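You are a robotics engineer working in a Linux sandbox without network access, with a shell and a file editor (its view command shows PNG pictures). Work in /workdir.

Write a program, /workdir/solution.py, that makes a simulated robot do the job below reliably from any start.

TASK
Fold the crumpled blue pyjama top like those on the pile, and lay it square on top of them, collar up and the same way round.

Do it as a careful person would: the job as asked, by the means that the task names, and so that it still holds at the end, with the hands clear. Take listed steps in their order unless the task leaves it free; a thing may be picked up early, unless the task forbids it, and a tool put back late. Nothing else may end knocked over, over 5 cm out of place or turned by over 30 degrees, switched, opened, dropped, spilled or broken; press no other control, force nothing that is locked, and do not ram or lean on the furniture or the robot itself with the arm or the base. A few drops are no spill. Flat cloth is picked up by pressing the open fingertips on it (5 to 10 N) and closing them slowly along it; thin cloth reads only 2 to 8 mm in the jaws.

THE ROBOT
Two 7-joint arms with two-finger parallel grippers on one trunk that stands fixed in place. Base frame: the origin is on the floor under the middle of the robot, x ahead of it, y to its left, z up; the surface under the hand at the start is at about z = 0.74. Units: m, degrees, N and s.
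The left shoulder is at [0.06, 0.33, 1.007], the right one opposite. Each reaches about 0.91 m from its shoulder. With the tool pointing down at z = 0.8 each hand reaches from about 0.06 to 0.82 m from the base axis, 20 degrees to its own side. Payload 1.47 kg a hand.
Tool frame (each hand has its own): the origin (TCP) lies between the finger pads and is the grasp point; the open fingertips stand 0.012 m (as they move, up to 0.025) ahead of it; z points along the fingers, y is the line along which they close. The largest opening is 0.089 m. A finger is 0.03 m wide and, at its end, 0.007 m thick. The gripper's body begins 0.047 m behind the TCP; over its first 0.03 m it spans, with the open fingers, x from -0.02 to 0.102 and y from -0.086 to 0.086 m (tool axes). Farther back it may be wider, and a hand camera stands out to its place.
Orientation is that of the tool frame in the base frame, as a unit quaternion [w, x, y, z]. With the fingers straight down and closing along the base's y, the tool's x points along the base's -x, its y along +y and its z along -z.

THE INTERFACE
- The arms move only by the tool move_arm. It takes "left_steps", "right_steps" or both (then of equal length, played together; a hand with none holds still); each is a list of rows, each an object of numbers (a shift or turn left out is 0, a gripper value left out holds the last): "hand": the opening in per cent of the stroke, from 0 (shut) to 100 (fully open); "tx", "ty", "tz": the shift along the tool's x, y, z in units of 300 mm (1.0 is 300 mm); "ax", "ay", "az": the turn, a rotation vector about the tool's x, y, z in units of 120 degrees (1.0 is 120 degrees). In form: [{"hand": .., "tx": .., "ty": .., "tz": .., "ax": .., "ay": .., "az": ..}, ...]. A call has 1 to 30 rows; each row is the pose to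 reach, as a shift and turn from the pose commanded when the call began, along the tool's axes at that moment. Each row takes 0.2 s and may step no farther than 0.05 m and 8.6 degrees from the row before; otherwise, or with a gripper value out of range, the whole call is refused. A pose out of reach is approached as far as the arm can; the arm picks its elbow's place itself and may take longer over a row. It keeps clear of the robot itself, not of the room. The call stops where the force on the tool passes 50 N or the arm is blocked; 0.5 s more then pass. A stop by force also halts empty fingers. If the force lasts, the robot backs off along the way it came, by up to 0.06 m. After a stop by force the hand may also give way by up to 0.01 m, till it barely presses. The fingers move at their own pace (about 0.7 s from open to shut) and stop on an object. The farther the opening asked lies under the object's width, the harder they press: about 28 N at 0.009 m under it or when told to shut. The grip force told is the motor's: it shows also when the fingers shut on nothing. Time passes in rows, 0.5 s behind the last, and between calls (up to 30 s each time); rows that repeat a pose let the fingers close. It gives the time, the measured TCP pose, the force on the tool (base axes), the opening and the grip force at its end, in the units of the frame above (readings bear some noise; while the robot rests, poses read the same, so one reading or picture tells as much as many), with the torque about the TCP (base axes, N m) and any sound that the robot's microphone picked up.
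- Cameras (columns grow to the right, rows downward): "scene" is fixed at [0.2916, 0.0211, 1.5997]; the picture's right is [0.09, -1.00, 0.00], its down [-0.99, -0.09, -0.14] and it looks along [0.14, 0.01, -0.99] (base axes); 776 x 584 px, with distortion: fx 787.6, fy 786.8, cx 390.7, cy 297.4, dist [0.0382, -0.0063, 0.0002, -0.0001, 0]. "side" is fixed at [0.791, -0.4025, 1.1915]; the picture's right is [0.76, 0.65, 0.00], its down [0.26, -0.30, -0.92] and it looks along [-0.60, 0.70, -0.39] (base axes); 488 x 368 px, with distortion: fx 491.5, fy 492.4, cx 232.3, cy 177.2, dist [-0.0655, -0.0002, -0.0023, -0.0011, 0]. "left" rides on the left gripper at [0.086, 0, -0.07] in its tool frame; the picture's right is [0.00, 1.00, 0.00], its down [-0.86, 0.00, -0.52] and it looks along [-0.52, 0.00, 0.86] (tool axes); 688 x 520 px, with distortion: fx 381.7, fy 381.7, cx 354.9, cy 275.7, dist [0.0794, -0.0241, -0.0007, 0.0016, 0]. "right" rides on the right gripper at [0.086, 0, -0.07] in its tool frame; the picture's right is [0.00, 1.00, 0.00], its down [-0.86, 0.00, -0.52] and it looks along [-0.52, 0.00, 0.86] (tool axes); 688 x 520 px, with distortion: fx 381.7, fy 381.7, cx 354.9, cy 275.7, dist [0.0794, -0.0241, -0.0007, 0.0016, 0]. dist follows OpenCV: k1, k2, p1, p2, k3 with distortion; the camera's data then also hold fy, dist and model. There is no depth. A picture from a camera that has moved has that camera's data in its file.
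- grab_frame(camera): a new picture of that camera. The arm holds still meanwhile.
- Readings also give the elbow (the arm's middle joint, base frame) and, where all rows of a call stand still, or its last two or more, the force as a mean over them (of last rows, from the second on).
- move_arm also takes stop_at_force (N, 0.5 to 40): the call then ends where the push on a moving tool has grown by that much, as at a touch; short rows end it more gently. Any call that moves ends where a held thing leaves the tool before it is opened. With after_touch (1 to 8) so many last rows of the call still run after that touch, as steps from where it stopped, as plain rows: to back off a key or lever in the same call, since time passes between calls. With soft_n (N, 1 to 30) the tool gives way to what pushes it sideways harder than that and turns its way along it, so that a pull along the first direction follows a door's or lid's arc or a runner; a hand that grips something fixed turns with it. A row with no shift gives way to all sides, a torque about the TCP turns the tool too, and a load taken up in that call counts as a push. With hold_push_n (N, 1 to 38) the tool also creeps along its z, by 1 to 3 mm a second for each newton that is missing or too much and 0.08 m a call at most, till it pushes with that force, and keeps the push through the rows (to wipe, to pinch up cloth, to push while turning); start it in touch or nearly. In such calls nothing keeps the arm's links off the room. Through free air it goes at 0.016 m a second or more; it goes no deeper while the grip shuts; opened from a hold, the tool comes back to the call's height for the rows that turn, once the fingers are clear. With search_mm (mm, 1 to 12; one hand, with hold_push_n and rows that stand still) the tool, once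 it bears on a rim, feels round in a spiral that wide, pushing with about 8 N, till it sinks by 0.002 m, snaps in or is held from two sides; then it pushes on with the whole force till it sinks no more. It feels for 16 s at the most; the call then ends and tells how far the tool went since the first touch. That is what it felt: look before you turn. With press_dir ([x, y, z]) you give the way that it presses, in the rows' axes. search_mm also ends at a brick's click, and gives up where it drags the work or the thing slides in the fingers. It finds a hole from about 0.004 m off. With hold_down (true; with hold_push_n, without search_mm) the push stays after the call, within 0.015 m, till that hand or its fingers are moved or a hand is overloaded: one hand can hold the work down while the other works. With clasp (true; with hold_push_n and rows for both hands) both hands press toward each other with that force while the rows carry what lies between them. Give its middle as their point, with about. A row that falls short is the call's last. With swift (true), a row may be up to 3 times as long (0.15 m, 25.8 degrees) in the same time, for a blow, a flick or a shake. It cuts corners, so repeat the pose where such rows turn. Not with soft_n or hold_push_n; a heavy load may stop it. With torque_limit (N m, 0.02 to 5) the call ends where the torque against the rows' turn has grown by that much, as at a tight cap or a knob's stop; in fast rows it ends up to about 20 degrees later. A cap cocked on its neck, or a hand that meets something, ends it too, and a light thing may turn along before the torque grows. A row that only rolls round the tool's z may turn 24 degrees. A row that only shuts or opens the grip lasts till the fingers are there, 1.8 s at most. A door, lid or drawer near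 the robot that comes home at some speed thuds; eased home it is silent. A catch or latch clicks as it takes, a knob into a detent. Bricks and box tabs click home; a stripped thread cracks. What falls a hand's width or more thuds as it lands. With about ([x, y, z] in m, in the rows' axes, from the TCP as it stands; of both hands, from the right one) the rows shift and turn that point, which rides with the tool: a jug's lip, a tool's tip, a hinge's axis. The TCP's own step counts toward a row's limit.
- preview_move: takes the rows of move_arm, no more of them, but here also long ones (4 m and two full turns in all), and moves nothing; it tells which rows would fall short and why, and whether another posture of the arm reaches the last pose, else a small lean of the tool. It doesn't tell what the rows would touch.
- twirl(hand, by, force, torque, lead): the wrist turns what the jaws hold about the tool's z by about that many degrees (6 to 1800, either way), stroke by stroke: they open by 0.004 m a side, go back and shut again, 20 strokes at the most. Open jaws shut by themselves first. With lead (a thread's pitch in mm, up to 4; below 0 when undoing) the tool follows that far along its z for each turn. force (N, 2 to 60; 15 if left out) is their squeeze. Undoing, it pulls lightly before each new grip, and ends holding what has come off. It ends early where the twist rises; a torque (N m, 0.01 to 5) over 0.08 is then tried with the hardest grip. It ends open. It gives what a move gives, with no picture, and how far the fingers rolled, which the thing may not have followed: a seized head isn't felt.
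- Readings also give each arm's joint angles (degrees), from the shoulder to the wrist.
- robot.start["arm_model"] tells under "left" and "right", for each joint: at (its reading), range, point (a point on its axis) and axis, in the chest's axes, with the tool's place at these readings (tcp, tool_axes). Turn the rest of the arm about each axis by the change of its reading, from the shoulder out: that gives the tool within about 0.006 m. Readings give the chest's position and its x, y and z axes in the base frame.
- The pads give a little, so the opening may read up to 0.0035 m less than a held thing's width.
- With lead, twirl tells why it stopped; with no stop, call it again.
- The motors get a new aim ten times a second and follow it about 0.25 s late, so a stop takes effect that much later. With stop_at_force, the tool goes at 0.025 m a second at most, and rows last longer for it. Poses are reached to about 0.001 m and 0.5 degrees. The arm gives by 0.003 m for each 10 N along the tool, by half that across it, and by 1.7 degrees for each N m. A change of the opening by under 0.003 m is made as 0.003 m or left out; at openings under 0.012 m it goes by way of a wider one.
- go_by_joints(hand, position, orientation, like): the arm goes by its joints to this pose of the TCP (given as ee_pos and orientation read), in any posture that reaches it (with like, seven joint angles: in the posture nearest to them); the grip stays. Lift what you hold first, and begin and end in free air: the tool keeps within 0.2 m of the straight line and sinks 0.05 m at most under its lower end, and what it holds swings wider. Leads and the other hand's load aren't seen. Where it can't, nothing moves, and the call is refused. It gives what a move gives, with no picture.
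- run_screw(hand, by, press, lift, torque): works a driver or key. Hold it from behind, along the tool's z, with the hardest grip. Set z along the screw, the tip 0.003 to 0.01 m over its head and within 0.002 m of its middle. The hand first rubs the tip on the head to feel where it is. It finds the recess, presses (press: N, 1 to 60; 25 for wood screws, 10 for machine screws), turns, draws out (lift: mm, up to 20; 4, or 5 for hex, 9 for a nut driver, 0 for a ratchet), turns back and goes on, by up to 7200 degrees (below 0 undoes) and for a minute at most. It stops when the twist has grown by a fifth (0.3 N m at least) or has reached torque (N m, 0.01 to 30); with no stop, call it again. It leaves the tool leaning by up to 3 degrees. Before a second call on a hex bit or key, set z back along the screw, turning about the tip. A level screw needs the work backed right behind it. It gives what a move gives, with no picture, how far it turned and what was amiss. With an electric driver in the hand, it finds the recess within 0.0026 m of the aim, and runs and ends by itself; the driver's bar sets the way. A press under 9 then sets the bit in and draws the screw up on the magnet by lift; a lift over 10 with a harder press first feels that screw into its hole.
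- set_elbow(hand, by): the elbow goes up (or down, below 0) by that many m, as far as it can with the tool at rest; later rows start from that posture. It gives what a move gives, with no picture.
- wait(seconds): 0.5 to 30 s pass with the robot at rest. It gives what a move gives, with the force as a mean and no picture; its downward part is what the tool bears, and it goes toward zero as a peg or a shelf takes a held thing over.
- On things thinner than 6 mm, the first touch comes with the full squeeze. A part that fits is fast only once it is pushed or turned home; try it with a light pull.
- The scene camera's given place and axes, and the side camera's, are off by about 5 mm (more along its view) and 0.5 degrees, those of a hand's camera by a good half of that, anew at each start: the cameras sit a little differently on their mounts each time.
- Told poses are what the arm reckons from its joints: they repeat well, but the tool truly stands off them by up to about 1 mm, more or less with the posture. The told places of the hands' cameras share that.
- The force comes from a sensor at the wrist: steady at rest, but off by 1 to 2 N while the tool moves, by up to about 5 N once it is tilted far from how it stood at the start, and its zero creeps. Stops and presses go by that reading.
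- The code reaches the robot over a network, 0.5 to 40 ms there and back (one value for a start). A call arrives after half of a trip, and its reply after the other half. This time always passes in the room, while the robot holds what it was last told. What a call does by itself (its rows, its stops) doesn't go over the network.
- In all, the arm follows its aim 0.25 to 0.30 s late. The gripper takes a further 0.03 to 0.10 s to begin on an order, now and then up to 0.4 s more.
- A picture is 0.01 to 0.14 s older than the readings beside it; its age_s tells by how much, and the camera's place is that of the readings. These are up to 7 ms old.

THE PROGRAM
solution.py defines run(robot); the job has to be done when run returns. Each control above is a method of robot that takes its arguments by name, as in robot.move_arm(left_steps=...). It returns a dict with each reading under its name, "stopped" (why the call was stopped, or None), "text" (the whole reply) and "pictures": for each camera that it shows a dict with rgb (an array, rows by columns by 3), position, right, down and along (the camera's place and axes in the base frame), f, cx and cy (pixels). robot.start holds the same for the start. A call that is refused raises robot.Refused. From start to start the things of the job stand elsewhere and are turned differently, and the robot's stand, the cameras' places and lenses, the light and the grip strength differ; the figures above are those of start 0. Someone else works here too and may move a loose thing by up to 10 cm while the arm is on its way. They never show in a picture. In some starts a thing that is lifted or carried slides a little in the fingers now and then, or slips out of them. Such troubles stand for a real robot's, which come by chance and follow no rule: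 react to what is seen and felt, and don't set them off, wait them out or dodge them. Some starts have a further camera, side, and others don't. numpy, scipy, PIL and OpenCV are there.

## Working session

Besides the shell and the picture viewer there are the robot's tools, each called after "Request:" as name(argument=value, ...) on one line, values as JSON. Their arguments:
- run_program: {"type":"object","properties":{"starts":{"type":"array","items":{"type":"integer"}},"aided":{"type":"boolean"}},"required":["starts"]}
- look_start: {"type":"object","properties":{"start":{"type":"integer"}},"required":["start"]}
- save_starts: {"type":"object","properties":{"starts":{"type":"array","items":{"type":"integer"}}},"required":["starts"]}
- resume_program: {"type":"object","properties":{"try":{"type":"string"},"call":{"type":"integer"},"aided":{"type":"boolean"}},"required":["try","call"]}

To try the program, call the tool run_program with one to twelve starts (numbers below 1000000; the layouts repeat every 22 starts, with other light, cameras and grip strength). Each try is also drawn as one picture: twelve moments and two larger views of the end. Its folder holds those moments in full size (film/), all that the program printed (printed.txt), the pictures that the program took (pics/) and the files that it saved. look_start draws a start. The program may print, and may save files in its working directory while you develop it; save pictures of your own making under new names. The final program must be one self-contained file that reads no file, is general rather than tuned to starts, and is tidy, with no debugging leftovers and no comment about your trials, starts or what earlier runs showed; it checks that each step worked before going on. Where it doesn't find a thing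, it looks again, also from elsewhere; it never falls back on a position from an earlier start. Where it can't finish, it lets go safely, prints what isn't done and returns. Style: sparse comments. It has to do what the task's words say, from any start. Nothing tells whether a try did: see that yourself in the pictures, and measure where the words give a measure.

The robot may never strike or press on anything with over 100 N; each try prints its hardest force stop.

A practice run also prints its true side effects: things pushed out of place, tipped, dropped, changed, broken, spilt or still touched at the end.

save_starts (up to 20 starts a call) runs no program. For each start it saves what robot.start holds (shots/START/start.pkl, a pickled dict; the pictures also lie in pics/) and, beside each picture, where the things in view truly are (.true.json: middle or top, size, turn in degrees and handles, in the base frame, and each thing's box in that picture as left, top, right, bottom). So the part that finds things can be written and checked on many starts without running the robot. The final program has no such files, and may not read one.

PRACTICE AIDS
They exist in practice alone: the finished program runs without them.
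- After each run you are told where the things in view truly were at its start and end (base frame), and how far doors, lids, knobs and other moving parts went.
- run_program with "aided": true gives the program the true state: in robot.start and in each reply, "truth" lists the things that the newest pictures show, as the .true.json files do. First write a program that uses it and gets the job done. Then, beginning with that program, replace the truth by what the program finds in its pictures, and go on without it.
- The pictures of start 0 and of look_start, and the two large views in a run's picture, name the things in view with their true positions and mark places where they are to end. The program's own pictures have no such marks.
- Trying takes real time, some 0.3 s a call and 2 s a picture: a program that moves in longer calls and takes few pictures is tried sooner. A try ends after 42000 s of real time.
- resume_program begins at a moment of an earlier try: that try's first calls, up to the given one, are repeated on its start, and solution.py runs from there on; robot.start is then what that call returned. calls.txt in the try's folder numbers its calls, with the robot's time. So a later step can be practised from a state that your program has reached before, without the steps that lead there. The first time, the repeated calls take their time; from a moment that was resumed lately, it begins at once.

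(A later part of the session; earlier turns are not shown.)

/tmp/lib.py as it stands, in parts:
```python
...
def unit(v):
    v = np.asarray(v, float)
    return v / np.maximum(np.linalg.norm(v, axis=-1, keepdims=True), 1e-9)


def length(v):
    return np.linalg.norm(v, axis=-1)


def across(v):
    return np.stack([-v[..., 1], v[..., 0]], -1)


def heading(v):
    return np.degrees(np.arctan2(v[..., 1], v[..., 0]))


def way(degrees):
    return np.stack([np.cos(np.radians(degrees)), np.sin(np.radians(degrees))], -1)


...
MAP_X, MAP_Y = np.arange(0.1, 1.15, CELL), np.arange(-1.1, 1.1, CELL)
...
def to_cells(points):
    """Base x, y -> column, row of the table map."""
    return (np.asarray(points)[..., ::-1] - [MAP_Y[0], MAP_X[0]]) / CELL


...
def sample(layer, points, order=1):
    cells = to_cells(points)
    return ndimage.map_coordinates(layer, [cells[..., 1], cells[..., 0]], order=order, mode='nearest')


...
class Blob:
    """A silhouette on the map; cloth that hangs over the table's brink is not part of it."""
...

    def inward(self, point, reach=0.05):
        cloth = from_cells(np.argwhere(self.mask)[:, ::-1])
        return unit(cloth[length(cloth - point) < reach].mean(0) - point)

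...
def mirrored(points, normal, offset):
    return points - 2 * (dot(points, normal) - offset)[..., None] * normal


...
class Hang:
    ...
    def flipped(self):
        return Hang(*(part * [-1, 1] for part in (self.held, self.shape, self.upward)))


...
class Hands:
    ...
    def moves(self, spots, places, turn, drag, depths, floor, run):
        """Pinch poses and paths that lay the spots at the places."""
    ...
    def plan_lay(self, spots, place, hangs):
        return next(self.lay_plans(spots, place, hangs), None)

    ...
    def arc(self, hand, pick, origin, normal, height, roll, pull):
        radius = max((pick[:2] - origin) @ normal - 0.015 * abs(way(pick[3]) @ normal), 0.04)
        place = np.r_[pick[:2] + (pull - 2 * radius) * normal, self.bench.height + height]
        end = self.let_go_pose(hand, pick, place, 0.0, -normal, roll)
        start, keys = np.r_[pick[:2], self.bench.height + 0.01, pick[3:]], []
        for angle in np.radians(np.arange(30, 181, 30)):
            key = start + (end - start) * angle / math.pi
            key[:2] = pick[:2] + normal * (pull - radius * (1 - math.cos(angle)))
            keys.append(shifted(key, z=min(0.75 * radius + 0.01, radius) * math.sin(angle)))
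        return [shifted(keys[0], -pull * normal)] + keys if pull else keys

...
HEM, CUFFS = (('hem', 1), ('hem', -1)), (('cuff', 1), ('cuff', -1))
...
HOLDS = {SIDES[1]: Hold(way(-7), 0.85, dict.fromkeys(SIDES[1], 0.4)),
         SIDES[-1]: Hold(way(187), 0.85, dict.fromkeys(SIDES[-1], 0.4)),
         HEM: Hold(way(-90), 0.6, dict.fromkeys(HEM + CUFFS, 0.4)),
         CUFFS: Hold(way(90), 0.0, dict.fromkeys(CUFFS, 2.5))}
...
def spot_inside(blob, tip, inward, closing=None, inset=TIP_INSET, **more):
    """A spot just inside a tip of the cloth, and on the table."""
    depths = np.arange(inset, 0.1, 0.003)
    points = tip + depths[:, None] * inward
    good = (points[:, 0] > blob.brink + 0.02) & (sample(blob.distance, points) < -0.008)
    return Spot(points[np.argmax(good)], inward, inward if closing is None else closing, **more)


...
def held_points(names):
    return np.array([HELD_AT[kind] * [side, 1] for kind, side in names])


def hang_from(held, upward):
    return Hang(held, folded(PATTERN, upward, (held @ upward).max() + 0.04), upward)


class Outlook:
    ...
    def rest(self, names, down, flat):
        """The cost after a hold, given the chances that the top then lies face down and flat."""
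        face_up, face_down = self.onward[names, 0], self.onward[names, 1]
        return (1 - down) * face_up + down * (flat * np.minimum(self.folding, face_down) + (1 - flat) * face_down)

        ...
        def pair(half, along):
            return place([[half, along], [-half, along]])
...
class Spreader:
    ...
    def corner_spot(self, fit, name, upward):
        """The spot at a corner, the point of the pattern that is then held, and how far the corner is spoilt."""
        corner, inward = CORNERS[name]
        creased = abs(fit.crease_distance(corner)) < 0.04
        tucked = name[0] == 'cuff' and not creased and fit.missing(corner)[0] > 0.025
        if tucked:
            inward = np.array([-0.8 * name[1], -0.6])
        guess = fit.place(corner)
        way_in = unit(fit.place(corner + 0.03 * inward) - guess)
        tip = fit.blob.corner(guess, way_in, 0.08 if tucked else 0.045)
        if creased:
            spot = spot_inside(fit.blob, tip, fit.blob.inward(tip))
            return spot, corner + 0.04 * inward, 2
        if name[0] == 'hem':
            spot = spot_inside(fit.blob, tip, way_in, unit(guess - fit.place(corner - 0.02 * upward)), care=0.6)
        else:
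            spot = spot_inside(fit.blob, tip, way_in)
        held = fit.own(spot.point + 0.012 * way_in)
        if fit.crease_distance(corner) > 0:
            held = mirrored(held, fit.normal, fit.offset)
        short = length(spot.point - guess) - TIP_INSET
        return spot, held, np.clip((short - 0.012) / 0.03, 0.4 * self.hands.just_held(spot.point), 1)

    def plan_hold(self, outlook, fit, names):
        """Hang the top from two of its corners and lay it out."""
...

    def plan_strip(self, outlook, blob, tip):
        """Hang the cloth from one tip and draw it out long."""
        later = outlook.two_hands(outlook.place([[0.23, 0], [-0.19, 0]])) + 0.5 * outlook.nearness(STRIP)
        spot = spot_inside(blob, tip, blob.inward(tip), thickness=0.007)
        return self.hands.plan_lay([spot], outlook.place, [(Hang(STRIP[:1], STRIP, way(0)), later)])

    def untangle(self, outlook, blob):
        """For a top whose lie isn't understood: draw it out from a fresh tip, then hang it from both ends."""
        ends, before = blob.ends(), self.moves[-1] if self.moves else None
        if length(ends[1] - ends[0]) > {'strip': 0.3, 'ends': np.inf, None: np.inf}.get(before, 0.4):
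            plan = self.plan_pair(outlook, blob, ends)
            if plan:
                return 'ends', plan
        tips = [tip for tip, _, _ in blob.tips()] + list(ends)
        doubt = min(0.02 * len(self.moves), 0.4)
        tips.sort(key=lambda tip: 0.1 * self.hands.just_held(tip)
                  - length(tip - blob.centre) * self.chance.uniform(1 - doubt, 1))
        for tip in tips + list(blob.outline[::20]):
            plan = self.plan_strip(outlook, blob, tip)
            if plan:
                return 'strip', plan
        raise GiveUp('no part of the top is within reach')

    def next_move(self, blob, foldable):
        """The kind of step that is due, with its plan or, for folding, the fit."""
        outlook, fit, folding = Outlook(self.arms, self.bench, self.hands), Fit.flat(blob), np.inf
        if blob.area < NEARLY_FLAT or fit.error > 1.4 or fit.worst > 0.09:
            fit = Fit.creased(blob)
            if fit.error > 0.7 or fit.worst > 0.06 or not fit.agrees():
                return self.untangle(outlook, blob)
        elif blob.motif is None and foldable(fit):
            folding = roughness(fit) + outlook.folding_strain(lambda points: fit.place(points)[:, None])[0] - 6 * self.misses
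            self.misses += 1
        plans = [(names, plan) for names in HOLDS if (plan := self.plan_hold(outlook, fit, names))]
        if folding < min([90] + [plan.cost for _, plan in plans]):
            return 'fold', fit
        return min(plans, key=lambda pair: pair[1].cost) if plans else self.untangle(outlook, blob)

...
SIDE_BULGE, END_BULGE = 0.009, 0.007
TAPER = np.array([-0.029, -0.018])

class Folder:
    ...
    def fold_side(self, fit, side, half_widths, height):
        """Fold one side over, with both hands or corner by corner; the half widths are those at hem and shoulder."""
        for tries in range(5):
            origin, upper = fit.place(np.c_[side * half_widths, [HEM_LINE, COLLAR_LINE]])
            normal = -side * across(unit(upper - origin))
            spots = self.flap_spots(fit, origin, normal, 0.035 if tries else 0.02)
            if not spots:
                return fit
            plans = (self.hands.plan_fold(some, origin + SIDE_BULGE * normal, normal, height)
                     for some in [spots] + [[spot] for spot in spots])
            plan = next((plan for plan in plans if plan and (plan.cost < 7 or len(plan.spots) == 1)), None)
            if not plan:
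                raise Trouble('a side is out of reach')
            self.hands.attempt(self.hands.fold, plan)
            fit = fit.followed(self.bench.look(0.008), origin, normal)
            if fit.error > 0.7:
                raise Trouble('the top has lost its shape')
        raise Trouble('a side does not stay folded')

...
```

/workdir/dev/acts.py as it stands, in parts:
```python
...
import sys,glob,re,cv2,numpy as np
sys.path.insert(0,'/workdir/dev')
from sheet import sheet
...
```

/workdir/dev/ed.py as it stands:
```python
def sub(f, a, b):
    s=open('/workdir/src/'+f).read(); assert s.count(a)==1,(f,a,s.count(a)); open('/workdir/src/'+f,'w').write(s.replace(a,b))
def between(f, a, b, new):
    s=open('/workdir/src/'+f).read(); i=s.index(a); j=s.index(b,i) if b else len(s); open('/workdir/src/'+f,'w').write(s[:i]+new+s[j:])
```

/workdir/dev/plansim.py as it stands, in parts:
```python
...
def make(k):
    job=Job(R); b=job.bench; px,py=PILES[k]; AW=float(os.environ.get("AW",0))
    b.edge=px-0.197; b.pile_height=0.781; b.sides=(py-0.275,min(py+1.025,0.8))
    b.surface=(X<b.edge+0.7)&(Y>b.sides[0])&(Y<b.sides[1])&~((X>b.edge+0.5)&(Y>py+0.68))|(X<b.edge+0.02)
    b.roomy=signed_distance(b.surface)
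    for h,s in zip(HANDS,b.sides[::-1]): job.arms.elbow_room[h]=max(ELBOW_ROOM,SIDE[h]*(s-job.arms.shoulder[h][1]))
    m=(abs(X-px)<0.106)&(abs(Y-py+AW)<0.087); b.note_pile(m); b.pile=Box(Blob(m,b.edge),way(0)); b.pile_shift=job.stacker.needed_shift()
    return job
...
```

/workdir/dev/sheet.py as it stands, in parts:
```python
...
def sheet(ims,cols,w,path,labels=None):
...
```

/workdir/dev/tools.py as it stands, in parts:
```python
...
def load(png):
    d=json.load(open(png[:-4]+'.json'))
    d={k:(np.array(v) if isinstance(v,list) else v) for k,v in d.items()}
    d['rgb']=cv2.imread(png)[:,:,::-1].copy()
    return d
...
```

```bash
cd /workdir; cat > /tmp/e.py <<'E'
import sys; sys.path.insert(0,'/workdir/dev')
from ed import *
sub('g_spread.py',"""            held = mirrored(held, fit.normal, fit.offset)
        short =""","""            held = mirrored(held, fit.normal, fit.offset)
        if name[0] == 'hem':
            sharp = any(length(point - tip) < 0.02 and angle < 115 for point, _, angle in fit.blob.tips())
            held += (0.8 if sharp else 0.3) * (held_points([name])[0] - held)
        short =""")
sub('g_spread.py',"""    def plan_strip(self, outlook, blob, tip):""",'''    def plan_edge(self, outlook, blob):
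        """Hang the cloth from a straight edge that may be its hem."""
        tips = blob.straight_edge(0.22, 0.335)
        if tips is None:
            return None
        spots = [spot_inside(blob, tip, blob.inward(tip), thickness=0.007) for tip in tips]
        hang = hang_from(held_points(HEM), HOLDS[HEM].upward)
        return self.hands.plan_lay(spots, outlook.place, [(h, outlook.rest(HEM, 0.5, 0.3)) for h in (hang, hang.flipped())])

    def plan_strip(self, outlook, blob, tip):''')
sub('g_spread.py',"""                return self.untangle(outlook, blob)
        elif""","""                plan = self.moves[-1:] == ['ends'] and self.plan_edge(outlook, blob)
                return ('edge', plan) if plan else self.untangle(outlook, blob)
        elif""")
sub('c_sight.py',"""    def inward(self, point, reach=0.05):""",'''    def straight_edge(self, shortest, longest):
        """The ends of the straightest edge of such a length between two sharp corners, or None."""
        corners = np.array([point for point, _, angle in self.tips(14) if angle < 120])
        bends = []
        for a, b in itertools.combinations(corners, 2):
            bend = abs(sample(self.distance, np.linspace(a, b, 25))).max()
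            if shortest < length(a - b) < longest and bend < 0.026:
                bends.append((bend, np.array([a, b])))
        return min(bends, key=lambda pair: pair[0])[1] if bends else None

    def inward(self, point, reach=0.05):''')
sub('h_fold.py',"TAPER = np.array([-0.029, -0.018])","TAPER = np.array([-0.027, -0.011])")
sub('h_fold.py',"0.035 if tries else 0.02","0.03 if tries else 0.02")
sub('f_hands.py',"abs(way(pick[3]) @ normal), 0.04)","abs(way(pick[3]) @ normal), 0.036)")
E
python /tmp/e.py; ./build.sh /tmp/lib.py; cat > dev/t_edge.py <<'E'
import glob,re,sys,os,cv2,numpy as np
sys.path.insert(0,'/workdir/dev');sys.path.insert(0,'/tmp')
from sheet import sheet
from lib import *
ims=[];labs=[]
for a in open('/tmp/tri.txt').read().split():
    r,n=a.split(':'); r='/workdir/runs/'+r
    fs=sorted(glob.glob(r+'/m*_act.png'),key=lambda f:int(re.findall(r'/m(\d+)_',f)[0]))
    k=int(re.findall(r'/m(\d+)_',fs[int(n)])[0])-1
    if not os.path.exists(f'{r}/m{k:02d}.npz'): continue
    mask=np.load(f'{r}/m{k:02d}.npz')['mask']
    if mask.shape!=(len(MAP_X),len(MAP_Y)): continue
    b=Blob(mask,0.1); e=b.straight_edge(0.22,0.335)
    im=cv2.imread(f'{r}/m{k:02d}_blue.png')[::-1,::-1].copy()
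    c=int(np.clip(to_cells(b.centre)[0],230,len(MAP_Y)-230)); off=np.array([c-230,10])
    for p,_,an in b.tips(14):
        if an<120: cv2.circle(im,tuple(map(int,to_cells(p)-off)),3,(0,255,0),-1)
    if e is not None: cv2.polylines(im,[np.int32(to_cells(e)-off)],False,(0,0,255),2)
    cc=np.int32(to_cells(b.centre)-off)+150; im=cv2.copyMakeBorder(im,150,150,150,150,0)[cc[1]-150:cc[1]+150,cc[0]-150:cc[0]+150][::-1,::-1]
    ims.append(im.copy()); labs.append(a[9:]+('' if e is None else f' {length(e[0]-e[1]):.2f}'))
sheet(ims,7,270,'/workdir/view/a.png',labs)
E
python dev/t_edge.py
```

```text
(no output)
```

View /workdir/view/a.png

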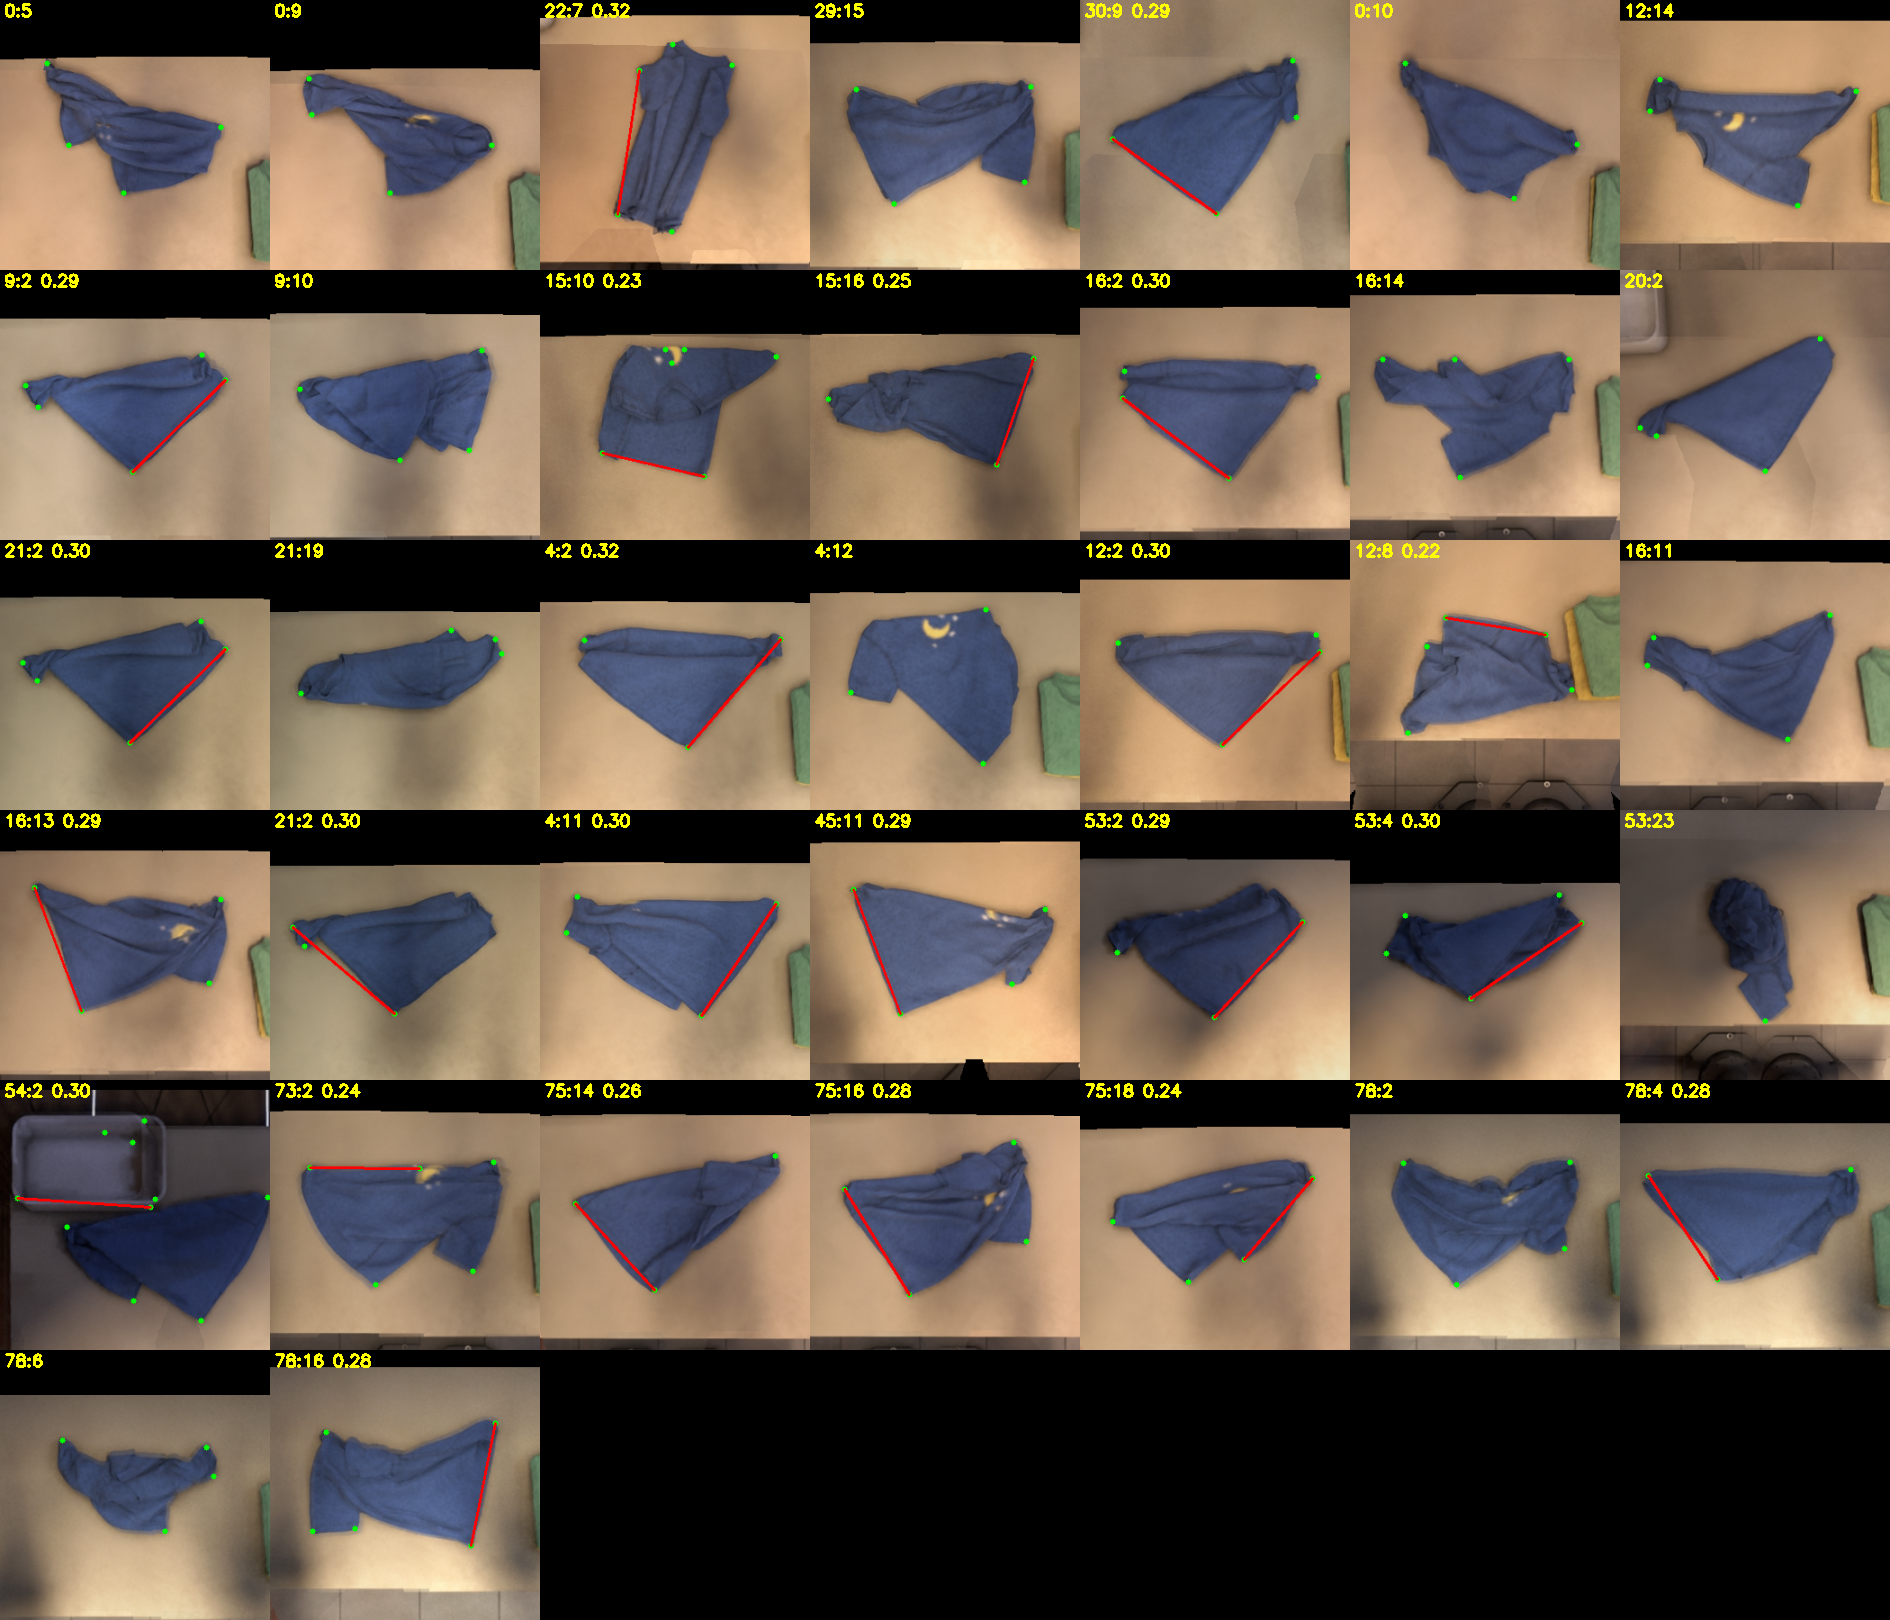

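```bash
cd /workdir; cat > /tmp/e.py <<'E'
import sys; sys.path.insert(0,'/workdir/dev')
from ed import *
between('c_sight.py',"    def straight_edge(","    def inward(",'''    def apex_edge(self, shortest, longest):
        """The ends of the straightest edge of such a length from the corner farthest off the long axis, or None."""
        ends, corners = self.ends(), np.array([point for point, _, _ in self.tips(14)] + list(self.ends()))
        apex = corners[np.argmax(abs((corners - ends[0]) @ across(unit(ends[1] - ends[0]))))]
        chords = sample(self.distance, np.linspace(apex, corners, 25))
        bends = np.maximum(-chords, 2 * chords).max(0)
        bends[(length(corners - apex) < shortest) | (length(corners - apex) > longest)] = np.inf
        return np.array([apex, corners[np.argmin(bends)]]) if bends.min() < 0.04 else None

''')
sub('g_spread.py',"blob.straight_edge(0.22, 0.335)","blob.apex_edge(0.21, 0.335)")
E
python /tmp/e.py; ./build.sh /tmp/lib.py; sed -i 's/straight_edge(0.22/apex_edge(0.21/; s/b=Blob(mask,0.1);/b=Blob(grown(grown(mask,0.02),-0.02) if "73:2" in a else mask,0.1);/' dev/t_edge.py; python dev/t_edge.py
```

```text
(no output)
```

View /workdir/view/a.png

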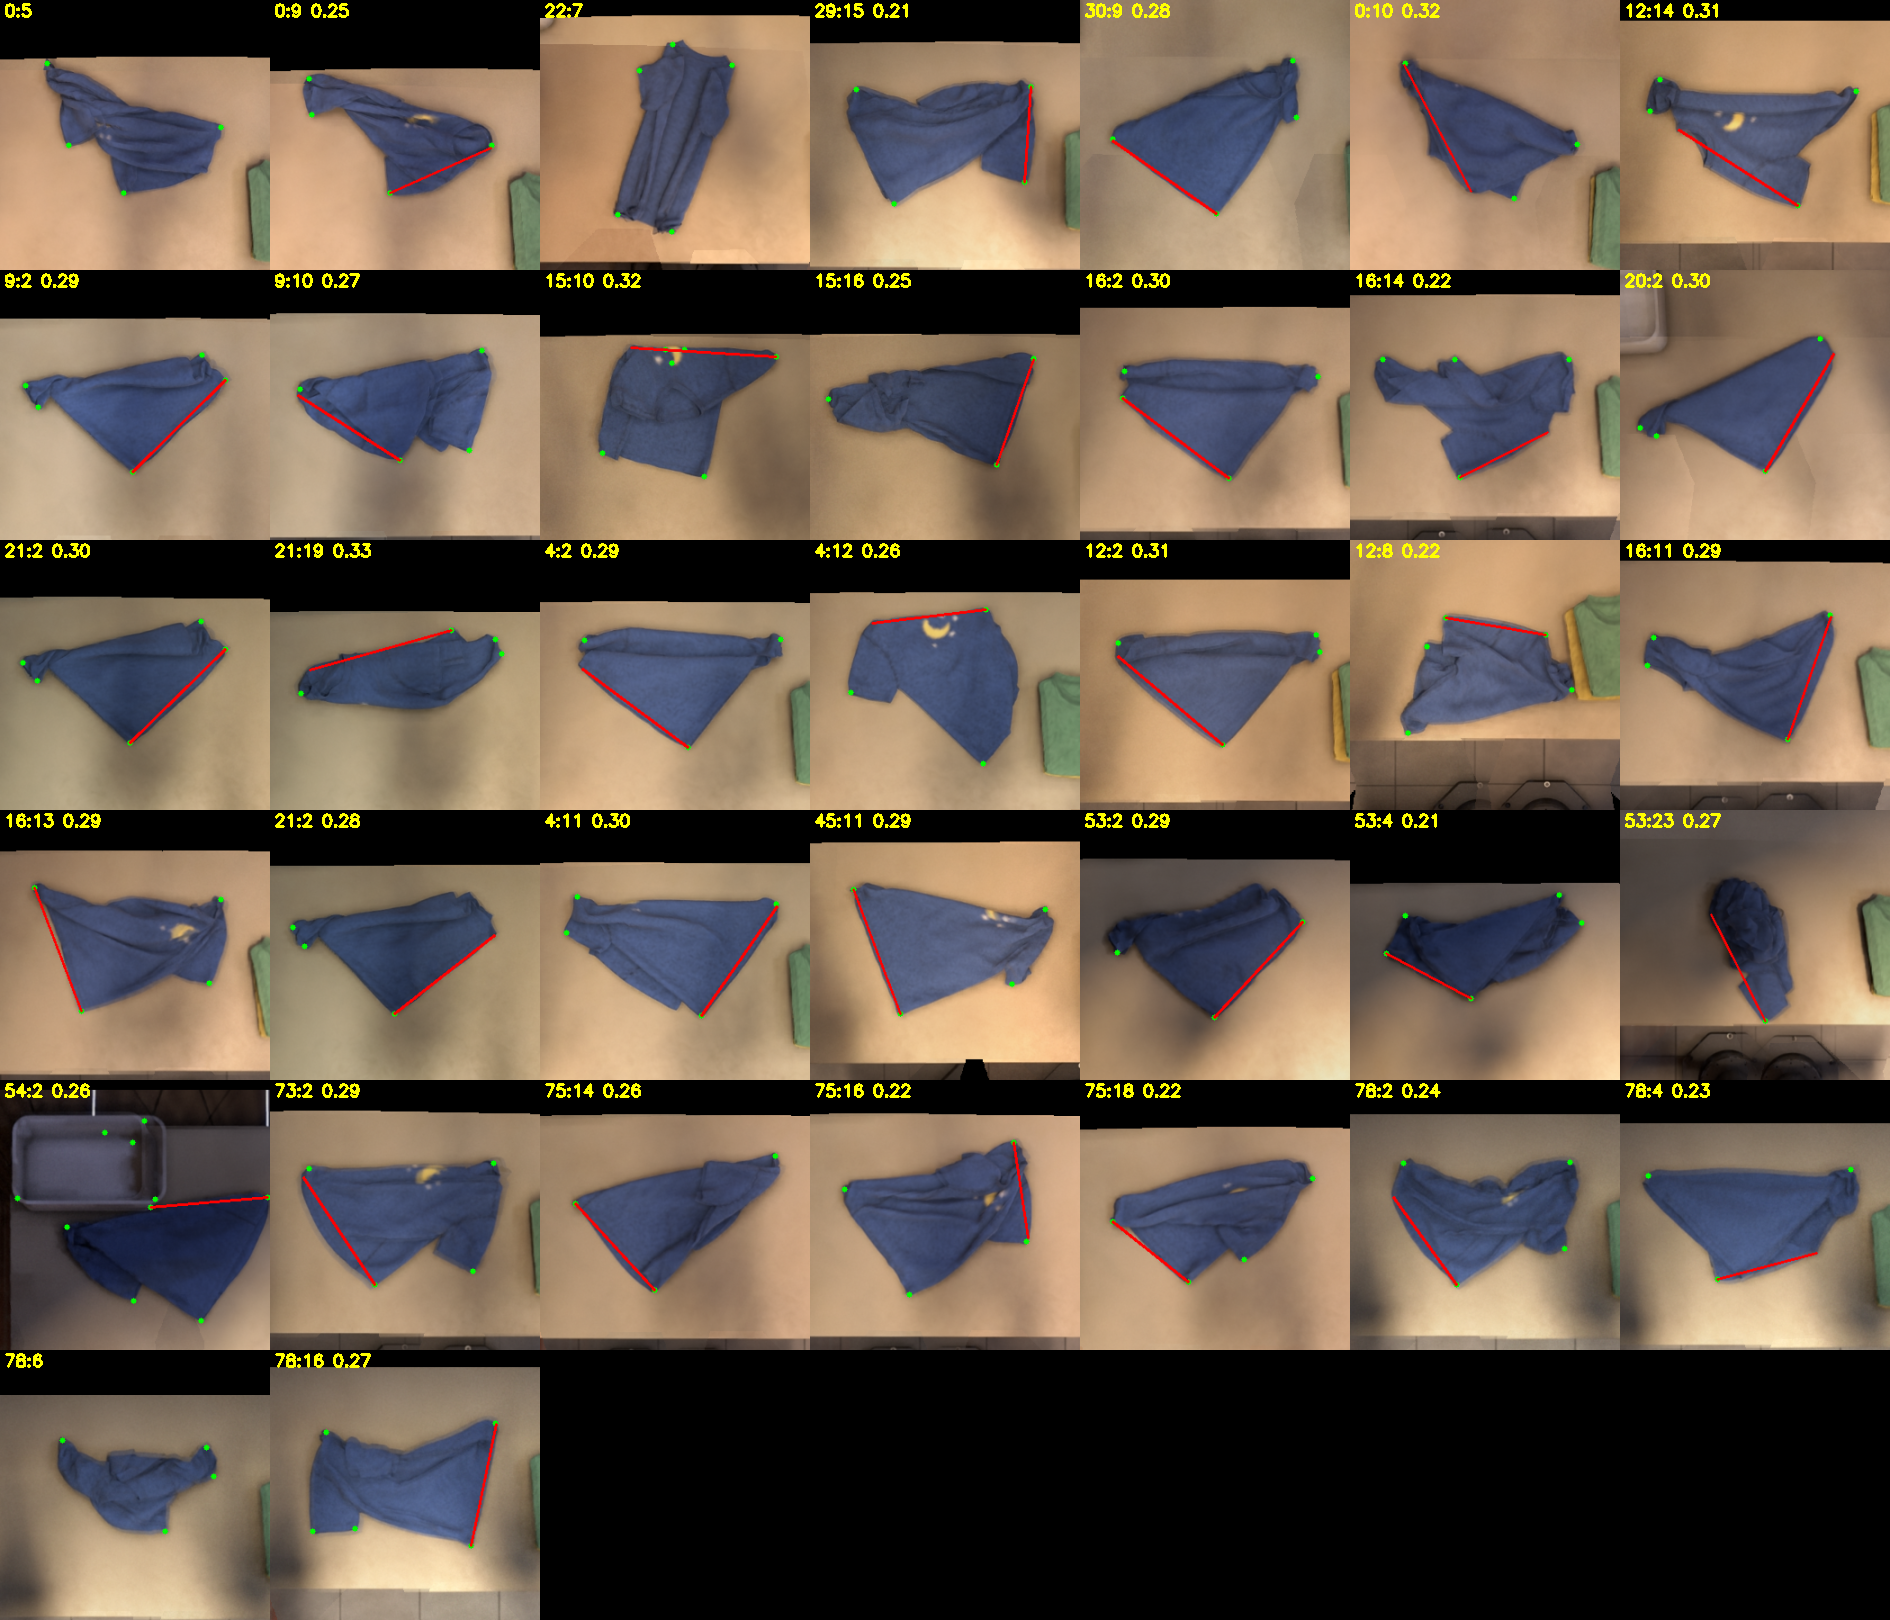

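```bash
cd /workdir; cat > /tmp/e.py <<'E'
import sys; sys.path.insert(0,'/workdir/dev')
from ed import *
between('c_sight.py',"    def apex_edge(","    def inward(",'''    def apex_edge(self, shortest, longest):
        """The ends of the straightest edge of such a length from a corner far off the long axis, or None."""
        ends = self.ends()
        corners = np.array([point for point, _, _ in self.tips(14)] + list(ends))
        chords = sample(self.distance, np.linspace(corners[:, None], corners, 25))
        apex, apart = abs((corners - ends[0]) @ across(unit(ends[1] - ends[0]))) > 0.14, length(corners[:, None] - corners)
        bends = np.where(apex & (apart > shortest) & (apart < longest), np.maximum(-chords, 2 * chords).max(0), np.inf)
        return corners[list(np.unravel_index(np.argmin(bends), bends.shape))] if bends.min() < 0.04 else None

''')
sub('g_spread.py',"blob.apex_edge(0.21, 0.335)","blob.apex_edge(0.24, 0.315)")
E
python /tmp/e.py; ./build.sh /tmp/lib.py; sed -i 's/apex_edge(0.21,0.335/apex_edge(0.24,0.315/' dev/t_edge.py; python dev/t_edge.py
```

```text
(no output)
```

View /workdir/view/a.png

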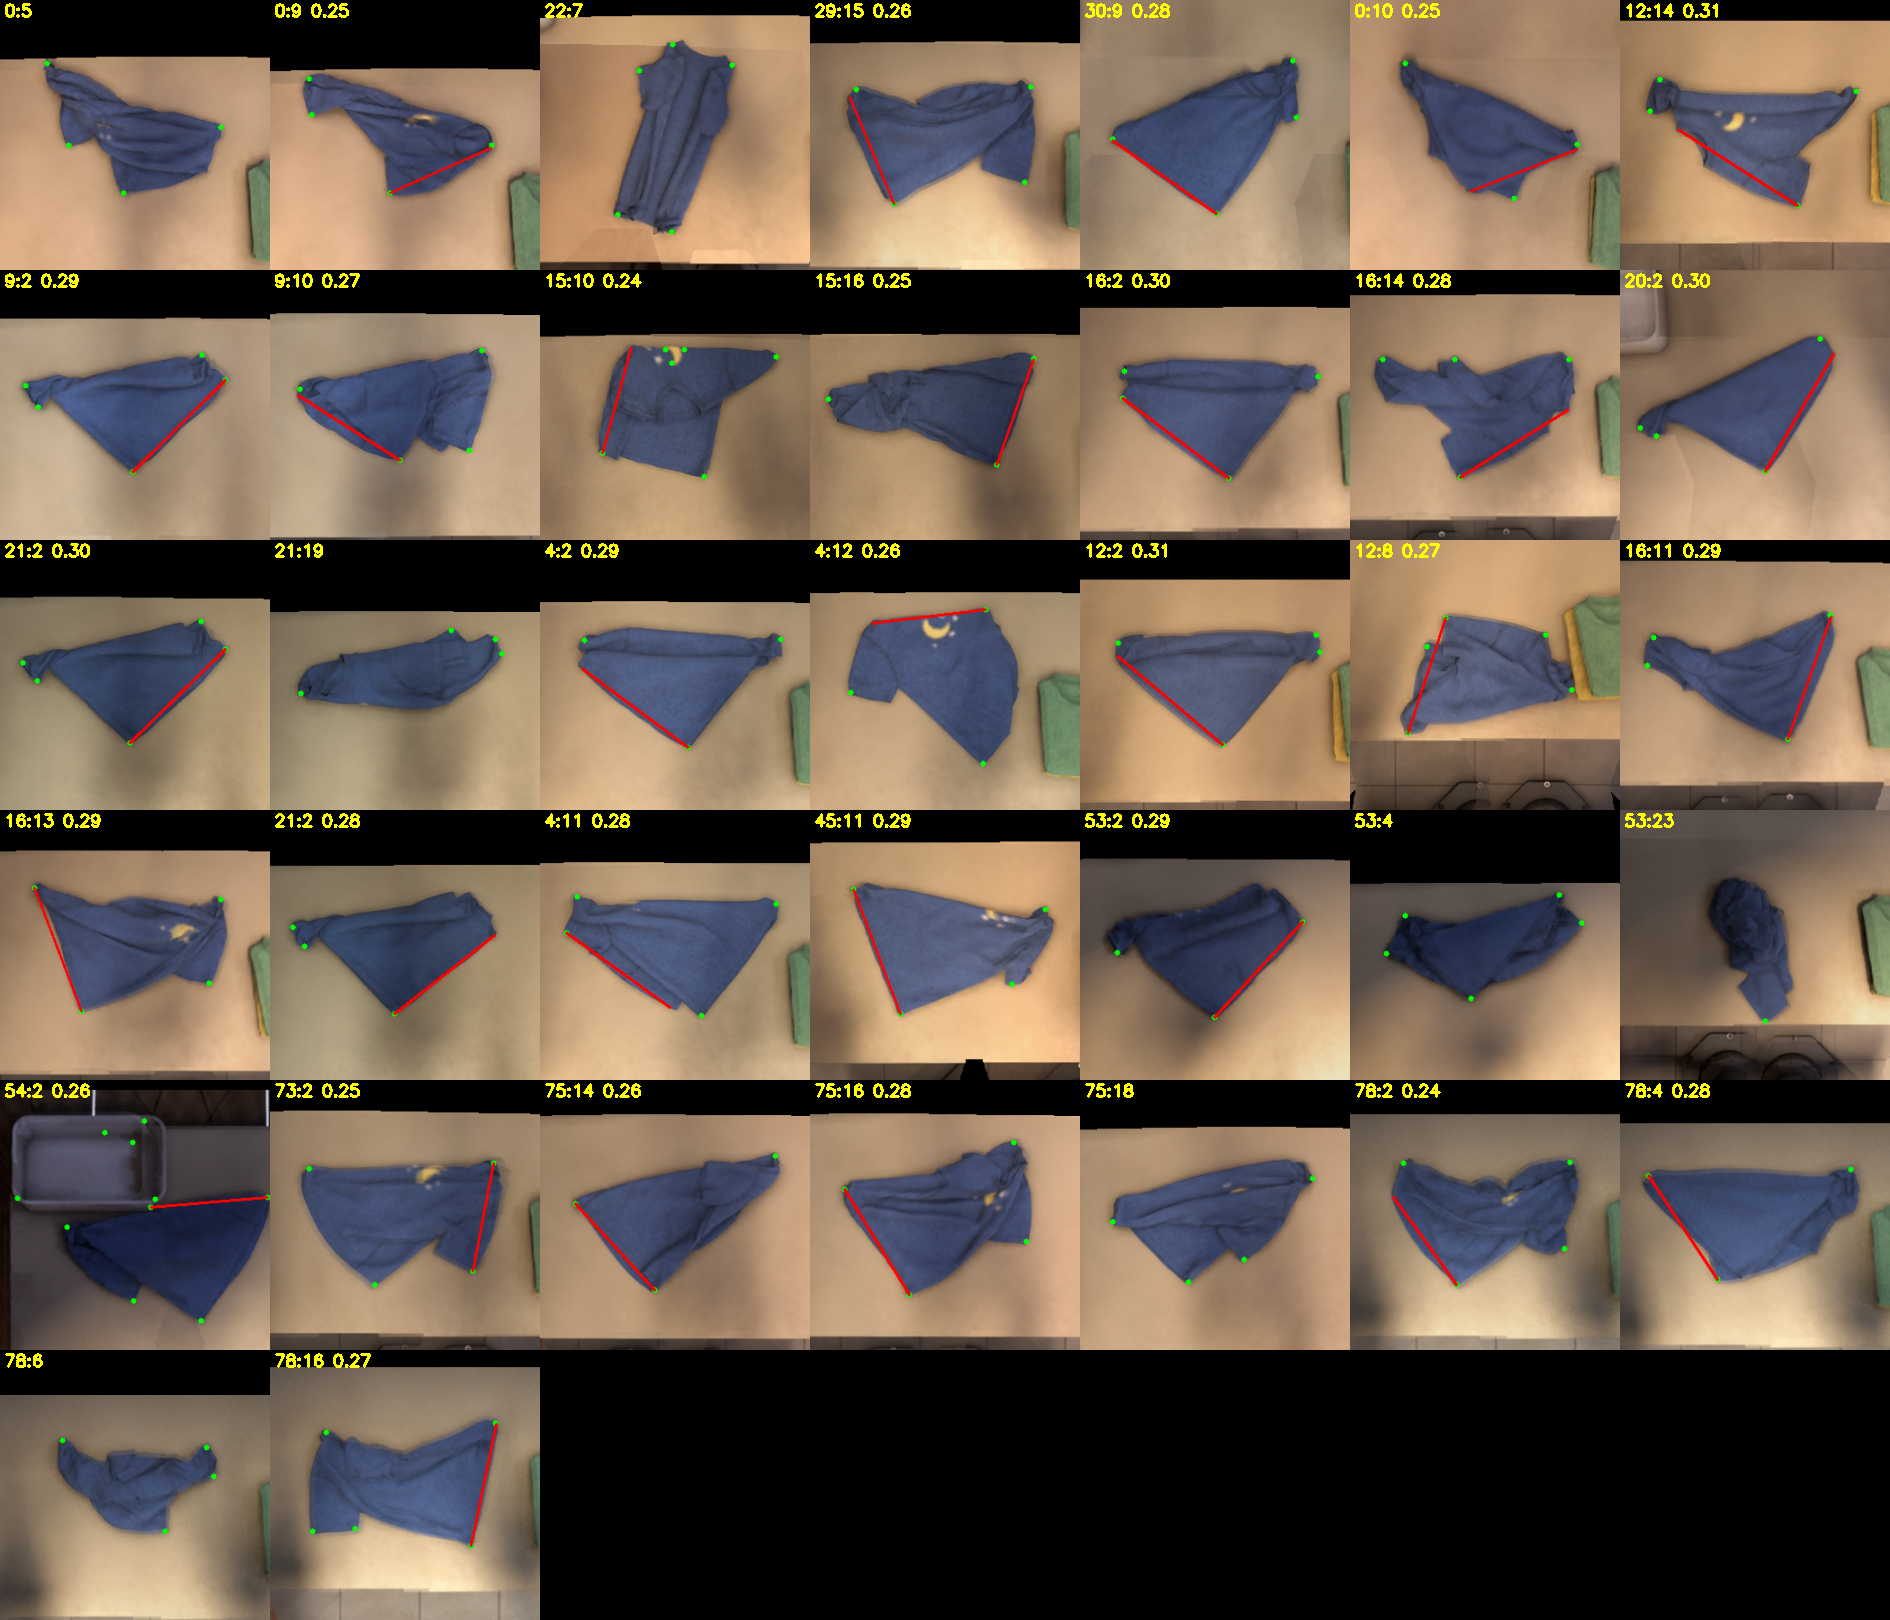

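```bash
cd /workdir; cat > /tmp/e.py <<'E'
import sys; sys.path.insert(0,'/workdir/dev')
from ed import *
sub('g_spread.py',"""        ends, before = blob.ends(), self.moves[-1] if self.moves else None
        if length(ends[1] - ends[0]) > {'strip': 0.3, 'ends': np.inf, None: np.inf}.get(before, 0.4):
""","""        ends, before = blob.ends(), self.moves[-1] if self.moves else None
        if before not in (None, 'ends', 'edge') and length(ends[1] - ends[0]) > (0.3 if before == 'strip' else 0.4):
""")
E
python /tmp/e.py; sed -i 's/^CAP = .*/CAP = 8000/' dev/x3.py; ./build.sh /tmp/lib.py; ./build.sh /tmp/t.py dev/debug.py dev/ids0.py dev/x3.py; cat > dev/t_edge2.py <<'E'
import glob,re,sys,os,time
sys.path.insert(0,'/workdir/dev')
from plansim import *
for a in open('/tmp/tri.txt').read().split()[-20:]:
    r,n=a.split(':'); k0=int(r.split('t')[-1])%22; r='/workdir/runs/'+r
    fs=sorted(glob.glob(r+'/m*_act.png'),key=lambda f:int(re.findall(r'/m(\d+)_',f)[0]))
    k=int(re.findall(r'/m(\d+)_',fs[int(n)])[0])-1
    job=make(k0); b=Blob(np.load(f'{r}/m{k:02d}.npz')['mask'],job.bench.edge); job.spreader.moves=['strip','ends']; t=time.time()
    kind,p=job.spreader.next_move(b,job.folder.foldable)
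    print(a,kind,round(float(p.cost),1),{h[0]:np.round(v[:2],2).tolist() for h,v in p.poses.items()},{h[0]:np.round(v[:2],2).tolist() for h,v in p.ends.items()},round(float(heading(p.onward))),f'{time.time()-t:.0f}s',flush=True)
E
(timeout 400 python dev/t_edge2.py > /tmp/o1 2>&1 &) ; FLAT=1 timeout 200 python dev/runmock.py /tmp/t.py 4 >/dev/null 2>&1; grep -c Traceback mock/4/log.txt; sleep 20; cat /tmp/o1
```

```text
0
015_start4:12 edge 43.8 {'l': [0.76, 0.13], 'r': [0.79, -0.11]} {'l': [0.79, 0.24], 'r': [0.7, -0.01]} -20 2s
016_start12:2 edge 138.0 {'l': [0.83, 0.42], 'r': [0.65, 0.21]} {'l': [0.91, 0.28], 'r': [0.78, 0.05]} -30 1s
016_start12:8 edge 168.7 {'l': [0.76, 0.21], 'r': [0.54, 0.3]} {'l': [0.91, 0.28], 'r': [0.78, 0.05]} -30 1s
016_start16:11 edge 60.0 {'l': [0.52, -0.02], 'r': [0.76, -0.11]} {'l': [0.84, 0.2], 'r': [0.75, -0.05]} -20 2s
016_start16:13 edge 63.4 {'l': [0.8, 0.28], 'r': [0.56, 0.18]} {'l': [0.84, 0.2], 'r': [0.75, -0.05]} -20 2s
016_start21:2 edge 45.1 {'l': [0.54, -0.05], 'r': [0.7, -0.25]} {'l': [0.39, -0.04], 'r': [0.44, -0.3]} -170 4s
016_start4:11 strip 0.1 {'r': [0.74, -0.19]} {'r': [0.39, 0.22]} 130 2s
017_start45:11 (('hem', -1), ('cuff', -1)) 60.2 {'l': [0.48, 0.43], 'r': [0.57, 0.17]} {'l': [0.79, 0.39], 'r': [0.7, 0.13]} -7 2s
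017_start53:2 edge 61.1 {'l': [0.57, -0.09], 'r': [0.76, -0.26]} {'l': [0.75, 0.03], 'r': [0.84, -0.22]} 20 3s
017_start53:4 strip 0.7 {'r': [0.81, -0.22]} {'r': [0.51, 0.22]} 110 2s
017_start53:23 strip 0.1 {'r': [0.43, 0.0]} {'r': [0.51, 0.22]} 110 2s
017_start54:2 edge 28.7 {'l': [0.72, 0.34], 'r': [0.75, 0.09]} {'l': [0.73, -0.04], 'r': [0.53, -0.21]} -50 4s
020_start73:2 (('hem', -1), ('cuff', -1)) 59.2 {'l': [0.54, 0.22], 'r': [0.65, -0.02]} {'l': [0.82, 0.25], 'r': [0.72, 0.0]} -17 4s
020_start75:14 edge 60.3 {'l': [0.7, 0.12], 'r': [0.54, -0.04]} {'l': [0.75, 0.03], 'r': [0.84, -0.22]} 20 3s
020_start75:16 edge 61.2 {'l': [0.73, 0.1], 'r': [0.52, -0.03]} {'l': [0.75, 0.03], 'r': [0.84, -0.22]} 20 2s
020_start75:18 strip 0.4 {'r': [0.79, -0.28]} {'r': [0.51, 0.22]} 110 2s
020_start78:2 strip 69.9 {'l': [0.87, 0.06]} {'l': [0.53, 0.0]} -110 1s
020_start78:4 strip 4.3 {'l': [0.86, 0.45]} {'l': [0.53, 0.0]} -110 1s
020_start78:6 strip 7.3 {'l': [0.88, 0.4]} {'l': [0.53, 0.0]} -110 1s
020_start78:16 strip 13.4 {'l': [0.86, 0.06]} {'l': [0.53, 0.0]} -110 1s
```

```bash
cd /workdir; cp /tmp/t.py solution.py; rm -rf src_021; cp -r src src_021
```

```text
(no output)
```

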